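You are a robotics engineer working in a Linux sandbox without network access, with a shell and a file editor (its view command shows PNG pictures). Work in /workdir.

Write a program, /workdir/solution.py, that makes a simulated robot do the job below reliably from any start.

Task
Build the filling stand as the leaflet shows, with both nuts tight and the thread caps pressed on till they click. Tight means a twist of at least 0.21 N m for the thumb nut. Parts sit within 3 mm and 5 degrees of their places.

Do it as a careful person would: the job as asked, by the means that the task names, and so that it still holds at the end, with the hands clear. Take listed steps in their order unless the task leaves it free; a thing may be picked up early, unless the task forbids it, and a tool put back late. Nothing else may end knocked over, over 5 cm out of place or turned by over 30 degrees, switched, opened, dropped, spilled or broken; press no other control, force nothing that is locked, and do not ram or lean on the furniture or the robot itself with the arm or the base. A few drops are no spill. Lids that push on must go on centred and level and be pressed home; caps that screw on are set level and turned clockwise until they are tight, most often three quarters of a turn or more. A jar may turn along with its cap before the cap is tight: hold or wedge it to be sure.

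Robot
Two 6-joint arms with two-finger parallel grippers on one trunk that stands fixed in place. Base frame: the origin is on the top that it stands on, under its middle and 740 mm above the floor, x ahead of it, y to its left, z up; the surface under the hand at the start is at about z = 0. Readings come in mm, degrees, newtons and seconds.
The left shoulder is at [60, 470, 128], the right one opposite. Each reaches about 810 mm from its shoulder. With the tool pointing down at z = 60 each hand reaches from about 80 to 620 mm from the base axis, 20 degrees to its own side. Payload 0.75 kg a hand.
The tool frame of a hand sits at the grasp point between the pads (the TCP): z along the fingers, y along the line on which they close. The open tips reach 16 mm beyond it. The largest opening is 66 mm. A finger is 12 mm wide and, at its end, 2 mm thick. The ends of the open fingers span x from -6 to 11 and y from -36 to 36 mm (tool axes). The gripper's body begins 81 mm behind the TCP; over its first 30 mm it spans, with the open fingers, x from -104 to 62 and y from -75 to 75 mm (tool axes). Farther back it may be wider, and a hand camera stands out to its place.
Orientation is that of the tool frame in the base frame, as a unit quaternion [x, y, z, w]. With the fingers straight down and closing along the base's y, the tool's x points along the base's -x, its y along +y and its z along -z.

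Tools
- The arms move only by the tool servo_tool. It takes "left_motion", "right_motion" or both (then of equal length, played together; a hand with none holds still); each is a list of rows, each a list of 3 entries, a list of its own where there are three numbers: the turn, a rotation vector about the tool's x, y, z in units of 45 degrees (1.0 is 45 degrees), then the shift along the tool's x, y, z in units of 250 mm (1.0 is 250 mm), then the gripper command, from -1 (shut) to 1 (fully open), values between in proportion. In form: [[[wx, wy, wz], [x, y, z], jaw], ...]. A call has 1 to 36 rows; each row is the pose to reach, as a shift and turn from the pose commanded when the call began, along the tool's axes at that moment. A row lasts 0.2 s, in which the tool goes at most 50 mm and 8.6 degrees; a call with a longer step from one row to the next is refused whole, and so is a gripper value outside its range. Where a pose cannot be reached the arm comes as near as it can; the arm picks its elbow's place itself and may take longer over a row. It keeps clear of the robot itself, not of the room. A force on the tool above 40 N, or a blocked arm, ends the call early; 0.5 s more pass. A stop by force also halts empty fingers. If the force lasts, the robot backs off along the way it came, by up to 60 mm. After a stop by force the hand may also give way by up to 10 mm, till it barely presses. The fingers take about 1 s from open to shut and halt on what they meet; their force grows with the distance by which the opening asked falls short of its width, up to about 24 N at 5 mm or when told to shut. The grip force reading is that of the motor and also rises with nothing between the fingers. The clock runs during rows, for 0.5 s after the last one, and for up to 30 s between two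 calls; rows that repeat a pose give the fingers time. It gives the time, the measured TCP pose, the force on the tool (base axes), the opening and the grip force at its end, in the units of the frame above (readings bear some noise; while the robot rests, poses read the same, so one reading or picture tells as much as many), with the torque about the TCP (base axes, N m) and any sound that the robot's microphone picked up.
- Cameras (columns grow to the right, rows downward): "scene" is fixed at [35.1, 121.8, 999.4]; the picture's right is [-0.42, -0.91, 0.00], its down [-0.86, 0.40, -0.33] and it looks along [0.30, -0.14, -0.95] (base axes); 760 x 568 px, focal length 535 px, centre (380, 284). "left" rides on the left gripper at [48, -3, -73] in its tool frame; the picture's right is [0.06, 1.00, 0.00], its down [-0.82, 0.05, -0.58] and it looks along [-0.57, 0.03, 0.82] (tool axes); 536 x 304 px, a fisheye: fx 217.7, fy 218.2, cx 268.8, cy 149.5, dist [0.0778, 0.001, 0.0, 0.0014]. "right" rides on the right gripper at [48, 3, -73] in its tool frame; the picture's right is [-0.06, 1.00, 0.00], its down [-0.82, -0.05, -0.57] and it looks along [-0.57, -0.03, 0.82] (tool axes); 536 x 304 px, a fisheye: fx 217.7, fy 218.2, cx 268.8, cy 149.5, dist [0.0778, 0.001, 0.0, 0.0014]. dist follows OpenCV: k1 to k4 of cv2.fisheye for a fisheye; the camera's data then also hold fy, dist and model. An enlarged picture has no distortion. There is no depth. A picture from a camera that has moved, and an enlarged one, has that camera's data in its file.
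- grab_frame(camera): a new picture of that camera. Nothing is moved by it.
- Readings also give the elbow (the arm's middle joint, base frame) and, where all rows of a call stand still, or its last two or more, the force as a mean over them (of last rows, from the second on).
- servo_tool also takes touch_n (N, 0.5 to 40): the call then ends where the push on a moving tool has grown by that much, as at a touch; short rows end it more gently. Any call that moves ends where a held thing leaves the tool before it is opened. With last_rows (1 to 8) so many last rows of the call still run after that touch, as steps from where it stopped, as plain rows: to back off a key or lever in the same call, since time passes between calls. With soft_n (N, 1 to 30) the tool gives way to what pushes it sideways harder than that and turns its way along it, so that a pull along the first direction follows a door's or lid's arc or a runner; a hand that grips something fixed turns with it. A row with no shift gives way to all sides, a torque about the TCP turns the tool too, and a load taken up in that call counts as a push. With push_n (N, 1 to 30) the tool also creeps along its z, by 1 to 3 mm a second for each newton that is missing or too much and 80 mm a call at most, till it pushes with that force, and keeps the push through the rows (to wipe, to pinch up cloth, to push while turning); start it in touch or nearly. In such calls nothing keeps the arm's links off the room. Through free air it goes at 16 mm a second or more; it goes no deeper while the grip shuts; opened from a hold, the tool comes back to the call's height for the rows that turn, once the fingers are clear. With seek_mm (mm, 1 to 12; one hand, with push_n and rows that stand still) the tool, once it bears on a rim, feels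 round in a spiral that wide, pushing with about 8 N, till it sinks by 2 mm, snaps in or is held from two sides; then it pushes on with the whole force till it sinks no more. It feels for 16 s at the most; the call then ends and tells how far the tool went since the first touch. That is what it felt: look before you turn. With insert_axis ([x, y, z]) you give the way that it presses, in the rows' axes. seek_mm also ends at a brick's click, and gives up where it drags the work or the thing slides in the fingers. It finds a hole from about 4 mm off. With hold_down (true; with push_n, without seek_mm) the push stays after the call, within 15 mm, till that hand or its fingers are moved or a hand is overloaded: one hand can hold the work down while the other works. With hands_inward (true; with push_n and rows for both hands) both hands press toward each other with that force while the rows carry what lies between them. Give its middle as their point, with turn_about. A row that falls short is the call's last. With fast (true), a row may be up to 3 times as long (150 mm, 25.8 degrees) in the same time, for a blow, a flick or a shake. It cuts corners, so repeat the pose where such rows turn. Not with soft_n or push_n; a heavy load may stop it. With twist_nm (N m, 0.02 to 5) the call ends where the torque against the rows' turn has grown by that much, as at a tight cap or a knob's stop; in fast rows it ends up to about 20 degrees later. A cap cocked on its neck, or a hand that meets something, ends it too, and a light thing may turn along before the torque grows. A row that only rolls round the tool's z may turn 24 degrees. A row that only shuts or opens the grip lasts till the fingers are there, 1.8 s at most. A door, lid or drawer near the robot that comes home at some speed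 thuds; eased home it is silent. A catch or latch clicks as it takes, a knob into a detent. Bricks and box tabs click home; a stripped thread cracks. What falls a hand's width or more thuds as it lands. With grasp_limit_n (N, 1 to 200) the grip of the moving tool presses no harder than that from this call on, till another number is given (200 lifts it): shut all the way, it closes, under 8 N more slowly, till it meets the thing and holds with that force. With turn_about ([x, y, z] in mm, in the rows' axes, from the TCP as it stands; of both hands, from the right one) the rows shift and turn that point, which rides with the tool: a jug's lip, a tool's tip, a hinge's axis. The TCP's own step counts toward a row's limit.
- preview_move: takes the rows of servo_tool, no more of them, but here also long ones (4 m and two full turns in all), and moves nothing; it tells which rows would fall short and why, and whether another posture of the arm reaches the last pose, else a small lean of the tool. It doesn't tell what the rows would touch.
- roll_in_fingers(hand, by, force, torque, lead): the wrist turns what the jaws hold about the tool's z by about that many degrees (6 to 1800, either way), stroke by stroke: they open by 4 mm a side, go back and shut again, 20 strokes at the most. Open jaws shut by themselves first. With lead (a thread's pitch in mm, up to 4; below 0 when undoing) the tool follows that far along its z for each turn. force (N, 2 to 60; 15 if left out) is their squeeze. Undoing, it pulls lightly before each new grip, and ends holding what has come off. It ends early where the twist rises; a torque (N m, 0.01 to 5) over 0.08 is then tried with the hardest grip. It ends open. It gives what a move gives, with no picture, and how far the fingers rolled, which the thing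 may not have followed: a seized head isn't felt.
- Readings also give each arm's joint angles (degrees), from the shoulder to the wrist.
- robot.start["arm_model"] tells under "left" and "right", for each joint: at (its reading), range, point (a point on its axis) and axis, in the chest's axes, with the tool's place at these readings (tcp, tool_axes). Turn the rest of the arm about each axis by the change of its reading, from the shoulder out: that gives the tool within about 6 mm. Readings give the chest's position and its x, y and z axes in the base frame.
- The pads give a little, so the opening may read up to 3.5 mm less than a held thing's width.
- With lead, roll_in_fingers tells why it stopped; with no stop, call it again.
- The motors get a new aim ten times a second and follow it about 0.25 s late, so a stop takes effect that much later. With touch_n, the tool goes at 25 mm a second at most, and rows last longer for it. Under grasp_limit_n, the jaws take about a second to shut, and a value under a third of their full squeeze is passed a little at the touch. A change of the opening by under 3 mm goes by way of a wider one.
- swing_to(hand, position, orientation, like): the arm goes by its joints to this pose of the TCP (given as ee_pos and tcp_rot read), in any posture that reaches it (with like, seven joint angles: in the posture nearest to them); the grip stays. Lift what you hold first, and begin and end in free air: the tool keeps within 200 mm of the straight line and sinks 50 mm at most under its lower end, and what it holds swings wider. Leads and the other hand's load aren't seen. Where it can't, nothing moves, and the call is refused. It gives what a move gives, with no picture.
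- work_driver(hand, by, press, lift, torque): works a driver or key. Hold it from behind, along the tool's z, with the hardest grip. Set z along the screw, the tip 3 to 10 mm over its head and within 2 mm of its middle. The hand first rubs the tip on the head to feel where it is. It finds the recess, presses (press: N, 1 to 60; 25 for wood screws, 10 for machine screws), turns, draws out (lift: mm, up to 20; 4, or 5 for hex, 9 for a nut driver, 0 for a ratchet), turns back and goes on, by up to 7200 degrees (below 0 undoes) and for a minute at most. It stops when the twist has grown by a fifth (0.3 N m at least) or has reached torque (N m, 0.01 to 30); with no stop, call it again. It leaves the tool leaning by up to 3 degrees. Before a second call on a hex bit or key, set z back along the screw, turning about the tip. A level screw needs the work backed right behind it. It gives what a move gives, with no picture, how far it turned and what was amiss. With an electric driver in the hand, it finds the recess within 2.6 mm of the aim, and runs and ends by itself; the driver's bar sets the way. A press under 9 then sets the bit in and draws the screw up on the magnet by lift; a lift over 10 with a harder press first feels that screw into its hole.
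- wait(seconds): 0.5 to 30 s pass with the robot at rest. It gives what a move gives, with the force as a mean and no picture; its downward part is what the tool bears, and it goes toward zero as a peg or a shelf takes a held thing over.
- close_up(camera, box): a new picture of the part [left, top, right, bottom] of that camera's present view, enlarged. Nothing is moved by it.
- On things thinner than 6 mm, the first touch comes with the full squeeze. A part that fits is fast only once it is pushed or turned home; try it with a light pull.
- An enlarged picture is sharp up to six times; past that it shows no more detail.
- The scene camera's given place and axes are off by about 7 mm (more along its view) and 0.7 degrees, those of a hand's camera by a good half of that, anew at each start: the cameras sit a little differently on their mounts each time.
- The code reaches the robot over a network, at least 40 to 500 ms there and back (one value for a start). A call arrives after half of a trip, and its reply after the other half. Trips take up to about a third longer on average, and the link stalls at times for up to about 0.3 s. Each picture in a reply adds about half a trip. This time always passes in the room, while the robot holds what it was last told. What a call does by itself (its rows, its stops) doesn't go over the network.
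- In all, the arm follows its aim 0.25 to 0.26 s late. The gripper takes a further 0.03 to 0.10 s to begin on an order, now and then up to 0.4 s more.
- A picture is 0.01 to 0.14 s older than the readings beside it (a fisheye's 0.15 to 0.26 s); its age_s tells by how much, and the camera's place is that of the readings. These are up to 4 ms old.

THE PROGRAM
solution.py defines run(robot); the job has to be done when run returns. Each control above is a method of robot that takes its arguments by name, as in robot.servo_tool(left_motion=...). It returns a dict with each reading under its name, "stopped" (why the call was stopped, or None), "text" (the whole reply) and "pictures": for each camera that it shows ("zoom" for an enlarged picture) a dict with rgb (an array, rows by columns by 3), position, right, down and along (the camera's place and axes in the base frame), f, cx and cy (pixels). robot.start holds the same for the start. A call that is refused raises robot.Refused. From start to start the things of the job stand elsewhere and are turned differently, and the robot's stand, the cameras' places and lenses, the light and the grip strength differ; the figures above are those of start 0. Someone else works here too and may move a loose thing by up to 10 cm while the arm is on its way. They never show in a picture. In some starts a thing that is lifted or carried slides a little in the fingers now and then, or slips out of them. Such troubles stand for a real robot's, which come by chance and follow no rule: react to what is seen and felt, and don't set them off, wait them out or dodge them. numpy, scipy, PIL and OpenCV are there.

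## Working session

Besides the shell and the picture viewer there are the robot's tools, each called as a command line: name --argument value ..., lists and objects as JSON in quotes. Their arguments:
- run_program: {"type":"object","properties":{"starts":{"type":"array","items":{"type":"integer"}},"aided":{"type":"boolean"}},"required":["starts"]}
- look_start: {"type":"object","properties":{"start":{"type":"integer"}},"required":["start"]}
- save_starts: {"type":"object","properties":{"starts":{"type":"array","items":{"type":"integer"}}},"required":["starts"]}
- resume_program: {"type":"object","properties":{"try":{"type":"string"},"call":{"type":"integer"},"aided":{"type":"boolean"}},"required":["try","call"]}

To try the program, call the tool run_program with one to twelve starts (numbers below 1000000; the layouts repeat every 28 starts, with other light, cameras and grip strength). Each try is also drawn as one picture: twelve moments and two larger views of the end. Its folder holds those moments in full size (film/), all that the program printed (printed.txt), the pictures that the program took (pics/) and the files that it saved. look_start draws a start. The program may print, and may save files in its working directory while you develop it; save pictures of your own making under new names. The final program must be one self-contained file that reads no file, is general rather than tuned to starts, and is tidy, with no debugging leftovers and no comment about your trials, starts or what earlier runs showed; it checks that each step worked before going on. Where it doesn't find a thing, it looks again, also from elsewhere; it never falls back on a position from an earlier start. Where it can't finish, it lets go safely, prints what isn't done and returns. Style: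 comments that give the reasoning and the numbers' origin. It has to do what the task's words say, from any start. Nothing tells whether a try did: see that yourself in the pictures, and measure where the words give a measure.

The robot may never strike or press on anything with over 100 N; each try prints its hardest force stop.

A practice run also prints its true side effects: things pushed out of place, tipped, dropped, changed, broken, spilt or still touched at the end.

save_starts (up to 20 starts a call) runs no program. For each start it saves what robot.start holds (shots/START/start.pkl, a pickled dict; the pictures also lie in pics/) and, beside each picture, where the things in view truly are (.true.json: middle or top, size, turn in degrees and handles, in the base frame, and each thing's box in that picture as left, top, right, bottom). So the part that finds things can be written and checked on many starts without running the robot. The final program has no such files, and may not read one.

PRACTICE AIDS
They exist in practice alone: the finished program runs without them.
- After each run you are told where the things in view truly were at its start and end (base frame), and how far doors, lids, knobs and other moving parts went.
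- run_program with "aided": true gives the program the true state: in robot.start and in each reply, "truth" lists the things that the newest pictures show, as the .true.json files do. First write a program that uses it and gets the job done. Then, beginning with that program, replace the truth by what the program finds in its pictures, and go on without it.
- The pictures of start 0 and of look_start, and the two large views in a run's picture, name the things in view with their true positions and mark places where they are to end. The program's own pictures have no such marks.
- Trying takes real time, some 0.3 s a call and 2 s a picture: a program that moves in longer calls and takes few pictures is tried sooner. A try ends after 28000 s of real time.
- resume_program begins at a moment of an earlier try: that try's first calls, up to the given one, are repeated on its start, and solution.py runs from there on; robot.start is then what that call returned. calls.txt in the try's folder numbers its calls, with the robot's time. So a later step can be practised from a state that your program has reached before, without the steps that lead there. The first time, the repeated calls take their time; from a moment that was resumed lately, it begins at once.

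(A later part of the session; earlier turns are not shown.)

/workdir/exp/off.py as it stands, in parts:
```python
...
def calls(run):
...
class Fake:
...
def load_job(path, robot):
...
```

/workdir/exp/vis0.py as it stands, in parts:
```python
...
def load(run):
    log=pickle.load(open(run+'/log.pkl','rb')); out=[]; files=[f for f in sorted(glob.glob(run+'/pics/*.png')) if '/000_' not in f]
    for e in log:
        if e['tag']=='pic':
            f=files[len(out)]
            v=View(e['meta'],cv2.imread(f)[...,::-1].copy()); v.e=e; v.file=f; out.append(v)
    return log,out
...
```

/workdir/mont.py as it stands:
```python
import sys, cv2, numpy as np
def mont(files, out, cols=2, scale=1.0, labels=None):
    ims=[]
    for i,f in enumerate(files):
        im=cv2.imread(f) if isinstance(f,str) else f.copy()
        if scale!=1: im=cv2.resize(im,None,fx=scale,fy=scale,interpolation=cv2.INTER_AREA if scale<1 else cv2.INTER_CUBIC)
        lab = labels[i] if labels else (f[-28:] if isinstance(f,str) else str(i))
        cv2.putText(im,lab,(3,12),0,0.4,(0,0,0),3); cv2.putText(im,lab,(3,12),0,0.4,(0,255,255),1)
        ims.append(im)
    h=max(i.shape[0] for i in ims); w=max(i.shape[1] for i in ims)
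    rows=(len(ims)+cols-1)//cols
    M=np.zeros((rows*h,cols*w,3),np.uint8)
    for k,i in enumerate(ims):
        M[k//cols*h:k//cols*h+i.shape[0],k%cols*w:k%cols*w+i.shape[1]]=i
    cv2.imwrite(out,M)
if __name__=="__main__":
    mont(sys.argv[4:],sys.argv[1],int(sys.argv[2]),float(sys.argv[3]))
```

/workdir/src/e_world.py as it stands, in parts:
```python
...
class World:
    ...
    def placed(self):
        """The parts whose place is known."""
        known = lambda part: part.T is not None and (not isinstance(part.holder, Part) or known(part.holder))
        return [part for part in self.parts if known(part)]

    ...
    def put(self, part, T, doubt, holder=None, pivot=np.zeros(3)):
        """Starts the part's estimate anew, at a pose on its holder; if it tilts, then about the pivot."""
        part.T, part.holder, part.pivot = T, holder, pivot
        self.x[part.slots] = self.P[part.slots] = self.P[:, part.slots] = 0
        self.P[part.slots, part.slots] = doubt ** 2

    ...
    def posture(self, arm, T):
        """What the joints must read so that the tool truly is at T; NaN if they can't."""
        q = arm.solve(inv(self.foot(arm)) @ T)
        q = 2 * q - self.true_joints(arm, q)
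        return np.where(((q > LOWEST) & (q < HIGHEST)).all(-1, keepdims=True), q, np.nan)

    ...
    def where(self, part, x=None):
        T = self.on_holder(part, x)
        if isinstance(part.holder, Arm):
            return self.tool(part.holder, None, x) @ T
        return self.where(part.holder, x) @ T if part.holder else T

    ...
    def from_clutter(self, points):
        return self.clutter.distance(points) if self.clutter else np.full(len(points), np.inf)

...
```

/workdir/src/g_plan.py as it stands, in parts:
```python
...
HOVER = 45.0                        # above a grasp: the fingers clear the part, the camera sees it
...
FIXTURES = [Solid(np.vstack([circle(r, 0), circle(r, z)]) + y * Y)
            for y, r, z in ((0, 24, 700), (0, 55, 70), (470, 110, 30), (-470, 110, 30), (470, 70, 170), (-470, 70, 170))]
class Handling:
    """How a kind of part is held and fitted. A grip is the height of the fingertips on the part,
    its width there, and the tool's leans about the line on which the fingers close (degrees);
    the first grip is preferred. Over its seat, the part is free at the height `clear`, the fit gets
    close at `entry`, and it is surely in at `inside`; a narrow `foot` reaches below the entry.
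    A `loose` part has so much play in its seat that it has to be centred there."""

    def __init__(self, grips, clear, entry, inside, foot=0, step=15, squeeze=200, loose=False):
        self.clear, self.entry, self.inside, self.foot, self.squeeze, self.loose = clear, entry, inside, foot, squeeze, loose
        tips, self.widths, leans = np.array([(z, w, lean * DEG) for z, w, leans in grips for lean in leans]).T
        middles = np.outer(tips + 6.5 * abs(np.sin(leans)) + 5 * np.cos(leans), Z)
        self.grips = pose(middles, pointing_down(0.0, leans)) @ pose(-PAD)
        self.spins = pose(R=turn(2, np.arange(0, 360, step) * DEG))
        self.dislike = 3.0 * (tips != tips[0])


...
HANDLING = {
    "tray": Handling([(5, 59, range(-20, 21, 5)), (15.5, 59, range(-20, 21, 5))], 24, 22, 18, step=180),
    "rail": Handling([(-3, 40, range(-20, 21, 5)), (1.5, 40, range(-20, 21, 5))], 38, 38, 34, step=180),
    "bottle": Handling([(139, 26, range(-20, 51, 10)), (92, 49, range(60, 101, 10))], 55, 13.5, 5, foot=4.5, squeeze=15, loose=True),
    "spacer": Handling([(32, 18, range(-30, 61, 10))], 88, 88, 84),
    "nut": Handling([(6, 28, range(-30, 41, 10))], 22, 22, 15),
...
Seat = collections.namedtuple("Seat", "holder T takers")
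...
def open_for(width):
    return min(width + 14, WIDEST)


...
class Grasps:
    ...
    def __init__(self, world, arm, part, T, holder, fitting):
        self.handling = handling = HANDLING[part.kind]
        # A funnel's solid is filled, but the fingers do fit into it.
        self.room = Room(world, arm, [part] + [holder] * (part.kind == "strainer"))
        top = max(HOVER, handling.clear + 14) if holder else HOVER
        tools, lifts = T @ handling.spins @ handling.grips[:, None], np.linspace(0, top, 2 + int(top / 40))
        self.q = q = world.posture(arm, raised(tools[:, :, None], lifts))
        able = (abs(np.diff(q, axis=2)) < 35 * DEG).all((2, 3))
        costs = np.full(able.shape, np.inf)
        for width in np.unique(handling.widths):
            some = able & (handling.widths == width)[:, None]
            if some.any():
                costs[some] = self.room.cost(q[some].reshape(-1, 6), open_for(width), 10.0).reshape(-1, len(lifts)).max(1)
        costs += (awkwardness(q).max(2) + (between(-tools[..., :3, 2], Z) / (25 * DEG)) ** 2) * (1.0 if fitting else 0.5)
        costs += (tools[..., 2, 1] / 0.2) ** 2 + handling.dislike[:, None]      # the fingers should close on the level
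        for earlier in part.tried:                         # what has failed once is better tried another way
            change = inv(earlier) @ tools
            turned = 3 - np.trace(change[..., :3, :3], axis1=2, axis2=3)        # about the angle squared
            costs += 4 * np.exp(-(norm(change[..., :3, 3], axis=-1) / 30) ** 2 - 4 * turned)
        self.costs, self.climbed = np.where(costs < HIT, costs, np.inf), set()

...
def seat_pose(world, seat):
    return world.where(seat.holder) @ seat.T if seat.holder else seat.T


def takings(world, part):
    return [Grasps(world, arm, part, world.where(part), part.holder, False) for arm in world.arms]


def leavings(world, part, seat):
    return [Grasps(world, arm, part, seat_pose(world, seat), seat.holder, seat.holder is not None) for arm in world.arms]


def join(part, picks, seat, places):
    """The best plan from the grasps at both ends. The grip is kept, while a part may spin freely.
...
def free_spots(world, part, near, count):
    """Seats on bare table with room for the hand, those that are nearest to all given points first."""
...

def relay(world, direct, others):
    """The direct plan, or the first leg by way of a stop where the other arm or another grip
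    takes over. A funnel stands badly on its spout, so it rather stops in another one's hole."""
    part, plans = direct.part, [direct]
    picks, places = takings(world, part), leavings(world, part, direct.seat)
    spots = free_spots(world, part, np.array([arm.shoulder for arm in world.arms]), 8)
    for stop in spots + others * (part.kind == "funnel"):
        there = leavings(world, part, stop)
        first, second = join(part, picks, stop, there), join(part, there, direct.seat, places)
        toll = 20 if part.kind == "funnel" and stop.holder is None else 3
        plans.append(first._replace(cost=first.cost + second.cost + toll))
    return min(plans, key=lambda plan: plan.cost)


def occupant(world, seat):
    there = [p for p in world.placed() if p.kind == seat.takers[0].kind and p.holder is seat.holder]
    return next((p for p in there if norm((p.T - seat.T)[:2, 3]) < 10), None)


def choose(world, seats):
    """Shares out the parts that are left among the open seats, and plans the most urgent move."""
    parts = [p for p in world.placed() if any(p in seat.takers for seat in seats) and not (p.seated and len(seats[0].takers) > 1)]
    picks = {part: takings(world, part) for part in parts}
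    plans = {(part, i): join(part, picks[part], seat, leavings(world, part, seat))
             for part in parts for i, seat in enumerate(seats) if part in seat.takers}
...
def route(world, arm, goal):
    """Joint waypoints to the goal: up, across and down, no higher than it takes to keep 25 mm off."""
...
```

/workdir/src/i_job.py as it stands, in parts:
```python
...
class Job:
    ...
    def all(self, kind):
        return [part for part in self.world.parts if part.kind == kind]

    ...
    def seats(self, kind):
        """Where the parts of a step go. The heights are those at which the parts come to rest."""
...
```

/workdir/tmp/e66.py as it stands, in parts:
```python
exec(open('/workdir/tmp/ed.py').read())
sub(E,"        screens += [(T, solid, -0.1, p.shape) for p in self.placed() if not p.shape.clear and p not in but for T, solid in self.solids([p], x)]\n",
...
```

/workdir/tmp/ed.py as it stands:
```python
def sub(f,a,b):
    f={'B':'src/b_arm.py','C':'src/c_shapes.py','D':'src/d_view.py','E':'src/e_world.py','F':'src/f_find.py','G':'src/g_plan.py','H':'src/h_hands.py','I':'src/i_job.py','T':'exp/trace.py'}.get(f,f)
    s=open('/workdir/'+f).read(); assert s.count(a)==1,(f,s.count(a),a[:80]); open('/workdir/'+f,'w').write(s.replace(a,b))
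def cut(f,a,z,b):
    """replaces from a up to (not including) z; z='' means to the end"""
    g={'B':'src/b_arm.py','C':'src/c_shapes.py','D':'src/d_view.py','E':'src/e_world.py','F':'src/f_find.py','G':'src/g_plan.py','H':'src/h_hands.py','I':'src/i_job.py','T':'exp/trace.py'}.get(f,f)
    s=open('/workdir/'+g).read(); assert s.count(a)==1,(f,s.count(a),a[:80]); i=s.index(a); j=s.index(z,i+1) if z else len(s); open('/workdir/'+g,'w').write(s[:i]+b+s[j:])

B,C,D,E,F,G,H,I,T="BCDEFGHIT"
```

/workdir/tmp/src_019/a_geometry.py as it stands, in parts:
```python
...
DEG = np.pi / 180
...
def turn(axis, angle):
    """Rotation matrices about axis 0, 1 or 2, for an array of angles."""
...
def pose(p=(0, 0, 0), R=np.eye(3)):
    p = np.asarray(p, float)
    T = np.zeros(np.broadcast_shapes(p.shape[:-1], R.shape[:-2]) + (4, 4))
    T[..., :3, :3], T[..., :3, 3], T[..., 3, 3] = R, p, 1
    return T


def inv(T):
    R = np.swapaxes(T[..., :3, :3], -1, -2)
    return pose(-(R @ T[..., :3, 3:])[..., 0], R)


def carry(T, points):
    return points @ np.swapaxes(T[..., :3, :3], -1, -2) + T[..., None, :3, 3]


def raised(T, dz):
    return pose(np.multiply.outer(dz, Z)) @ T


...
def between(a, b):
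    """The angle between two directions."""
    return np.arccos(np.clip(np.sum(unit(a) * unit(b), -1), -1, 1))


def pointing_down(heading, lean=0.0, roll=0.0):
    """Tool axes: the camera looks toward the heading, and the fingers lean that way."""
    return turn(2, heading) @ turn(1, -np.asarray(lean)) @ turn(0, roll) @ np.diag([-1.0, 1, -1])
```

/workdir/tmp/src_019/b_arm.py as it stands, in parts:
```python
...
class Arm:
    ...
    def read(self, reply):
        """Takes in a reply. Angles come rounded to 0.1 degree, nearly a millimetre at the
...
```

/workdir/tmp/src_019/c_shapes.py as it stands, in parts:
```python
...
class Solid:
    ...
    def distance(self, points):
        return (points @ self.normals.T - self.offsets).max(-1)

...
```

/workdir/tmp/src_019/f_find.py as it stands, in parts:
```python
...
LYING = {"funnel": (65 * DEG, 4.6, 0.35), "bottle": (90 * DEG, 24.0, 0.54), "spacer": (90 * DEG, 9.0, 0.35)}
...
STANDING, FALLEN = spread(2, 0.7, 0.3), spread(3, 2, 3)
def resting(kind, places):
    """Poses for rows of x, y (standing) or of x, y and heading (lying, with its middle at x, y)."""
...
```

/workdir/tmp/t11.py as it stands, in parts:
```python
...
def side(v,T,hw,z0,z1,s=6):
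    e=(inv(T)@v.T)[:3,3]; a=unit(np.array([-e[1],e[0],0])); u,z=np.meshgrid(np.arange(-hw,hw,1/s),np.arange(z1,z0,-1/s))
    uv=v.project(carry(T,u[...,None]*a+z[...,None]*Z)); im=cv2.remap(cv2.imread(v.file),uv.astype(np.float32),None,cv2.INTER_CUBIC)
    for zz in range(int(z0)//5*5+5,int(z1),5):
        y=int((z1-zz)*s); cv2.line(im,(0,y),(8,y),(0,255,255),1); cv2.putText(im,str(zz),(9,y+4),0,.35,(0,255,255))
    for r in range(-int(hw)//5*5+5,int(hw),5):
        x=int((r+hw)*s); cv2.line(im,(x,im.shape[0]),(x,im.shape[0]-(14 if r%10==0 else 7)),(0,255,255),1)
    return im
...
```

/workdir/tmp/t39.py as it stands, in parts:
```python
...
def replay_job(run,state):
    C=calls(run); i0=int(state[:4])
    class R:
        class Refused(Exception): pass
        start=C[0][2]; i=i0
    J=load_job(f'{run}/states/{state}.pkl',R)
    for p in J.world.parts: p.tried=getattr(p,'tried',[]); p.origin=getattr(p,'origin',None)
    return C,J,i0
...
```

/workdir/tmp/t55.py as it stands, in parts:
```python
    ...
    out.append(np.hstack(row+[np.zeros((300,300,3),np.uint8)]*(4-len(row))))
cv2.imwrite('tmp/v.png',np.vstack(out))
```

View /workdir/runs/019_start21/film.png

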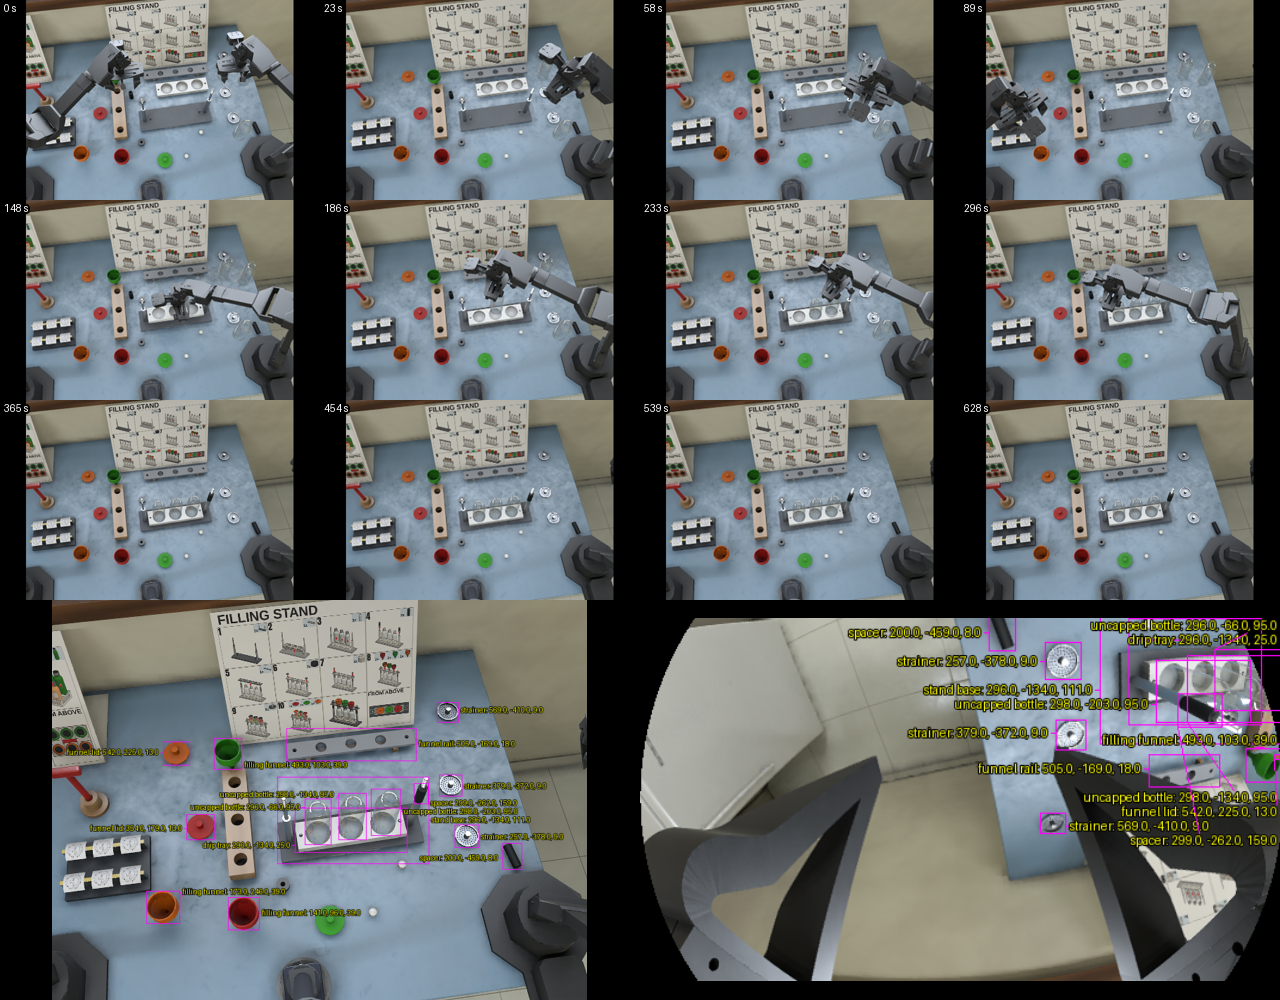

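```bash
cd /workdir; rm -f tmp/v.png; python3 - <<'EOF'
import cv2,glob,numpy as np
T=[]
for s in (20,22,23,24,25,26,27,33,57):
    f=sorted(glob.glob(f'runs/019_start{s}/film/*.png'))[-1]; im=cv2.imread(f); h,w=im.shape[:2]
    c=im[int(h*.2):int(h*.68),int(w*.36):int(w*.92)]; c=cv2.resize(c,(600,int(600*c.shape[0]/c.shape[1])),interpolation=cv2.INTER_CUBIC)
    cv2.putText(c,str(s),(5,25),0,.9,(0,255,255),2); T.append(c)
cv2.imwrite('tmp/v.png',np.vstack([np.hstack(T[i:i+3]) for i in (0,3,6)])); print(im.shape)
EOF
```

```text
(400, 640, 3)
```

View /workdir/tmp/v.png

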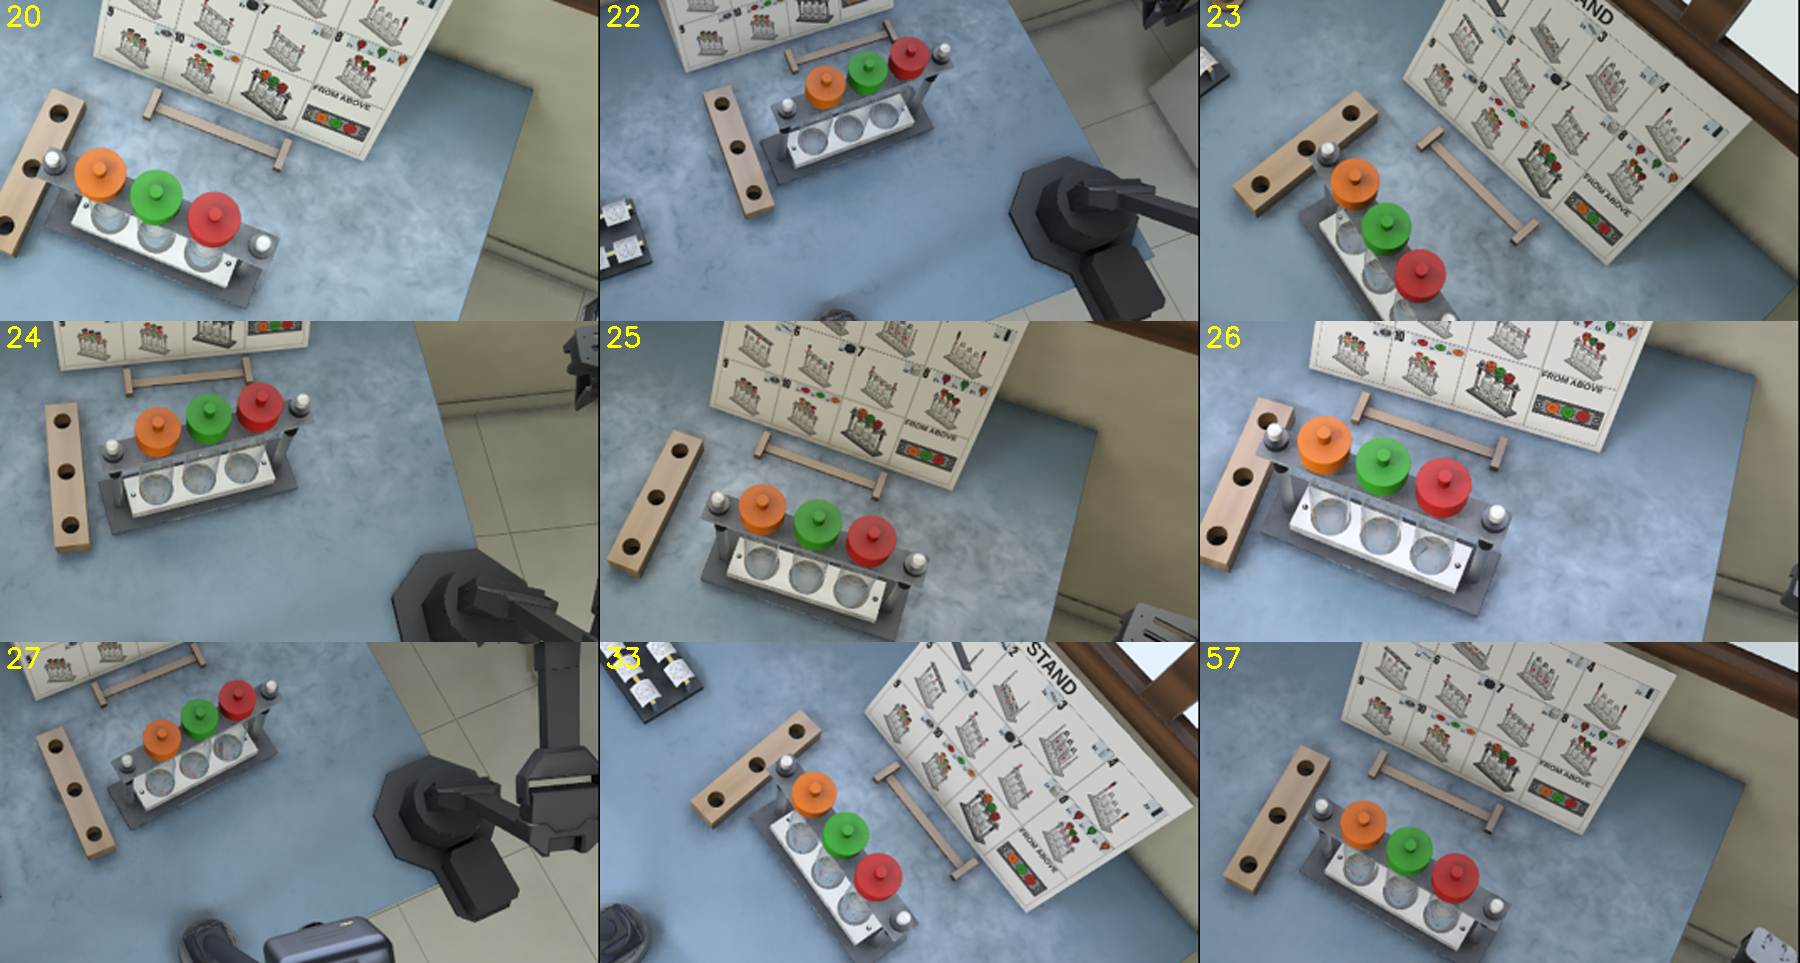

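save_starts --starts '[49,77,105]'

```text
shots/49: start.pkl, pics/000_scene.true.json, pics/000_right.true.json, pics/000_left.true.json
shots/77: start.pkl, pics/000_scene.true.json, pics/000_right.true.json, pics/000_left.true.json
shots/105: start.pkl, pics/000_scene.true.json, pics/000_right.true.json, pics/000_left.true.json
```

```bash
cd /workdir; cat tmp/t13.py | head -40; ls runs/017_start38/states | head -20; for s in 20 24 33; do echo $s; sed -n '1,2000p' runs/019_start$s/calls.txt | awk '/grab_frame/ {print}'; done
```

```text
exec(open('/workdir/exp/off.py').read())
for s in sys.argv[1:]:
  C,W,V=survey('runs/008_start'+s,20); restore(W,f'tmp/w{s}.pkl'); W.clutter=Clutter(W,V)
  for a in W.arms: a.q=W.posture(a,pose([230,530*a.out,330],pointing_down(10*DEG*a.out)))
  of=lambda k:[p for p in W.parts if p.kind==k]; base,tray,rail=W.parts[:3]
  byhue=lambda k:[sorted(of(k),key=lambda p:p.hue)[i] for i in(1,2,0)]
  steps=[[Seat(base,pose(PLATE*Z),[tray])],[Seat(tray,pose([x,0,4]),of('bottle')) for x in POCKETS],[Seat(base,pose([x,0,SHOULDER]),of('spacer')) for x in POSTS],[Seat(base,pose((SHOULDER+50)*Z),[rail])]]
  steps+=[[Seat(base,pose([x,0,z]),of(k)) for x in POSTS] for k,z in(('nut',199),('cap',211.5))]
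  steps+=[[Seat(rail,pose([x,0,-23]),[b]) for b,x in zip(byhue('funnel'),POCKETS)],[Seat(f,pose(58*Z),of('strainer')) for f in of('funnel')],[Seat(f,pose(71.5*Z),[b]) for b,f in zip(byhue('lid'),byhue('funnel'))]]
  o=[]; t0=time.process_time()
  for seats in steps:
   for n in range(8):
    op=[x for x in seats if occupant(W,x) not in x.takers]
    if not op: break
    try: plan=choose(W,op)
    except Trouble as e: o.append('FAIL '+op[0].takers[0].kind); break
    part,seat=plan.part,plan.seat; h=HANDLING[part.kind]; a=plan.arm; q0=a.q; g=h.grips[plan.grip]
    tag='%s%s %s%.0f/%.0f'%(part.kind[:3],'' if seat.holder and part in seat.takers else '*',a.side[0],plan.cost,between(-g[:3,2],Z)/DEG)
    try:
        a.opening=a.width=open_for(h.widths[plan.grip])
        a.q=route(W,a,W.posture(a,raised(W.where(part)@h.spins[plan.pick_spin]@g,HOVER)))[-1]
        W.put(part,inv(g),STANDING,a); a.load=part; a.opening=0; a.width=h.widths[plan.grip]
        r=route(W,a,W.posture(a,raised(seat_pose(W,seat)@h.spins[plan.place_spin]@g,h.clear+14)))
    except Trouble as e: tag+=' NOWAY'
    if plan.cost>float(os.environ.get("C",4.5)) or 'NO' in tag: o.append(tag)
    a.q=q0; a.load=None
    W.put(part,seat.T,STANDING,seat.holder); part.seated=seat.holder is not None
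    if part.kind=='nut':
        arm,le,f0,f1=plan_strokes(W,part); o.append('[%s %.0f/%.0f]'%(arm.side[0],(f1-f0)/DEG,le/DEG)); part.T=pose(seat.T[:3,3]-7.5*Z)
  print(s,', '.join(o),'cpu %.0f'%(time.process_time()-t0),flush=True)
0005_tray.pkl
0042_tray.pkl
0074_bottle.pkl
0074_tray.pkl
0110_bottle.pkl
0144_bottle.pkl
0171_bottle.pkl
0171_spacer.pkl
0212_spacer.pkl
0240_rail.pkl
0240_spacer.pkl
0271_nut.pkl
0271_rail.pkl
0326_nut.pkl
0463_nut.pkl
0515_nut.pkl
0644_cap.pkl
0644_nut.pkl
0673_cap.pkl
0700_cap.pkl
20
6 13.3 s grab_frame
72 165.3 s grab_frame
828 1404.3 s grab_frame
24
7 17.0 s grab_frame
617 1111.2 s grab_frame
33
7 15.9 s grab_frame
725 1211.0 s grab_frame
```

```bash
cd /workdir; python3 - <<'EOF'
import json,glob
for s in (49,77,105):
    t=json.load(open(f'shots/{s}/pics/000_scene.true.json'))
    t=t if isinstance(t,list) else t.get('things',t)
    print(s,[(x['name'][-6:],x.get('centre') or x.get('middle'),x.get('tilt')) for x in t if 'spacer' in x['name'] or 'base' in x['name'] or 'bottle' in x['name']])
EOF
for s in 20:828 24:617 33:725; do r=runs/019_start${s%:*}; n=${s#*:}; awk -v n=$n '$1>=n-26 && $1<=n' $r/calls.txt | tr '\n' ';' | sed 's/ s servo_tool/ S/g'; echo; ls $r/pics/*.png | sed 's/.*\///' | awk -F_ -v n=$n '$1>n-40 && $1<n+60' | tr '\n' ' '; echo; done
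```

```text
49 [('d base', [296.0, -134.0, 111.0], 0), ('bottle', [182.0, -382.0, 77.0], 0), ('bottle', [462.0, -377.0, 77.0], 0), ('bottle', [423.0, -464.0, 77.0], 0), ('spacer', [414.0, 40.0, 25.0], 0), ('spacer', [200.0, -459.0, 8.0], 90)]
77 [('d base', [296.0, -134.0, 111.0], 0), ('bottle', [182.0, -382.0, 77.0], 0), ('bottle', [462.0, -377.0, 77.0], 0), ('bottle', [423.0, -464.0, 77.0], 0), ('spacer', [414.0, 40.0, 25.0], 0), ('spacer', [200.0, -459.0, 8.0], 90)]
105 [('d base', [296.0, -134.0, 111.0], 0), ('bottle', [182.0, -382.0, 77.0], 0), ('bottle', [462.0, -377.0, 77.0], 0), ('bottle', [423.0, -464.0, 77.0], 0), ('spacer', [414.0, 40.0, 25.0], 0), ('spacer', [200.0, -459.0, 8.0], 90)]
802 1359.9 s close_up;803 1362.7 S;804 1363.8 S;805 1364.8 S;806 1365.8 S;807 1366.8 S;808 1367.8 S;809 1368.9 S;810 1369.9 S;811 1370.9 S;812 1371.9 S;813 1373.0 S;814 1374.0 S;815 1375.4 S;816 1378.7 S;817 1378.8 s close_up;818 1385.7 S;819 1385.8 s close_up;820 1388.2 S;821 1389.3 S;822 1390.7 S;823 1393.0 S;824 1396.2 S;825 1397.1 s swing_to;826 1399.1 S;827 1404.2 S;828 1404.3 s grab_frame;
800_zoom.png 802_zoom.png 808_zoom.png 820_zoom.png 822_zoom.png 832_zoom.png 847_zoom.png 849_zoom.png 854_zoom.png 869_zoom.png 871_zoom.png 881_scene.png 882_zoom.png 883_zoom.png 884_zoom.png 885_zoom.png 886_zoom.png 887_zoom.png 
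591 1068.3 S;592 1068.4 s close_up;593 1070.6 S;594 1071.7 S;595 1072.7 S;596 1073.8 S;597 1074.8 S;598 1075.9 S;599 1076.9 S;600 1078.0 S;601 1080.6 S;602 1081.4 s swing_to;603 1082.4 S;604 1085.1 S;605 1085.2 s close_up;606 1090.0 S;607 1094.5 S;608 1094.6 s close_up;609 1097.1 S;610 1098.2 S;611 1099.8 S;612 1102.7 S;613 1103.5 s swing_to;614 1104.6 S;615 1106.8 S;616 1111.1 S;617 1111.2 s grab_frame;
593_zoom.png 617_zoom.png 622_zoom.png 634_zoom.png 637_zoom.png 643_zoom.png 656_zoom.png 659_zoom.png 668_scene.png 669_zoom.png 670_zoom.png 671_zoom.png 672_zoom.png 673_zoom.png 674_zoom.png 676_zoom.png 
699 1170.7 S;700 1171.8 S;701 1172.9 S;702 1173.9 S;703 1175.0 S;704 1176.0 S;705 1177.0 S;706 1178.1 S;707 1179.1 S;708 1180.1 S;709 1181.2 S;710 1182.2 S;711 1183.3 S;712 1186.7 S;713 1186.9 s close_up;714 1193.1 S;715 1193.3 s close_up;716 1196.0 S;717 1197.1 S;718 1198.1 S;719 1199.5 S;720 1202.2 S;721 1203.0 s swing_to;722 1204.1 S;723 1206.3 S;724 1210.9 S;725 1211.0 s grab_frame;
686_zoom.png 692_zoom.png 704_zoom.png 707_zoom.png 714_zoom.png 730_zoom.png 731_zoom.png 743_zoom.png 745_zoom.png 751_zoom.png 766_zoom.png 768_zoom.png 779_scene.png 780_zoom.png 781_zoom.png 782_zoom.png 783_zoom.png 784_zoom.png 
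```

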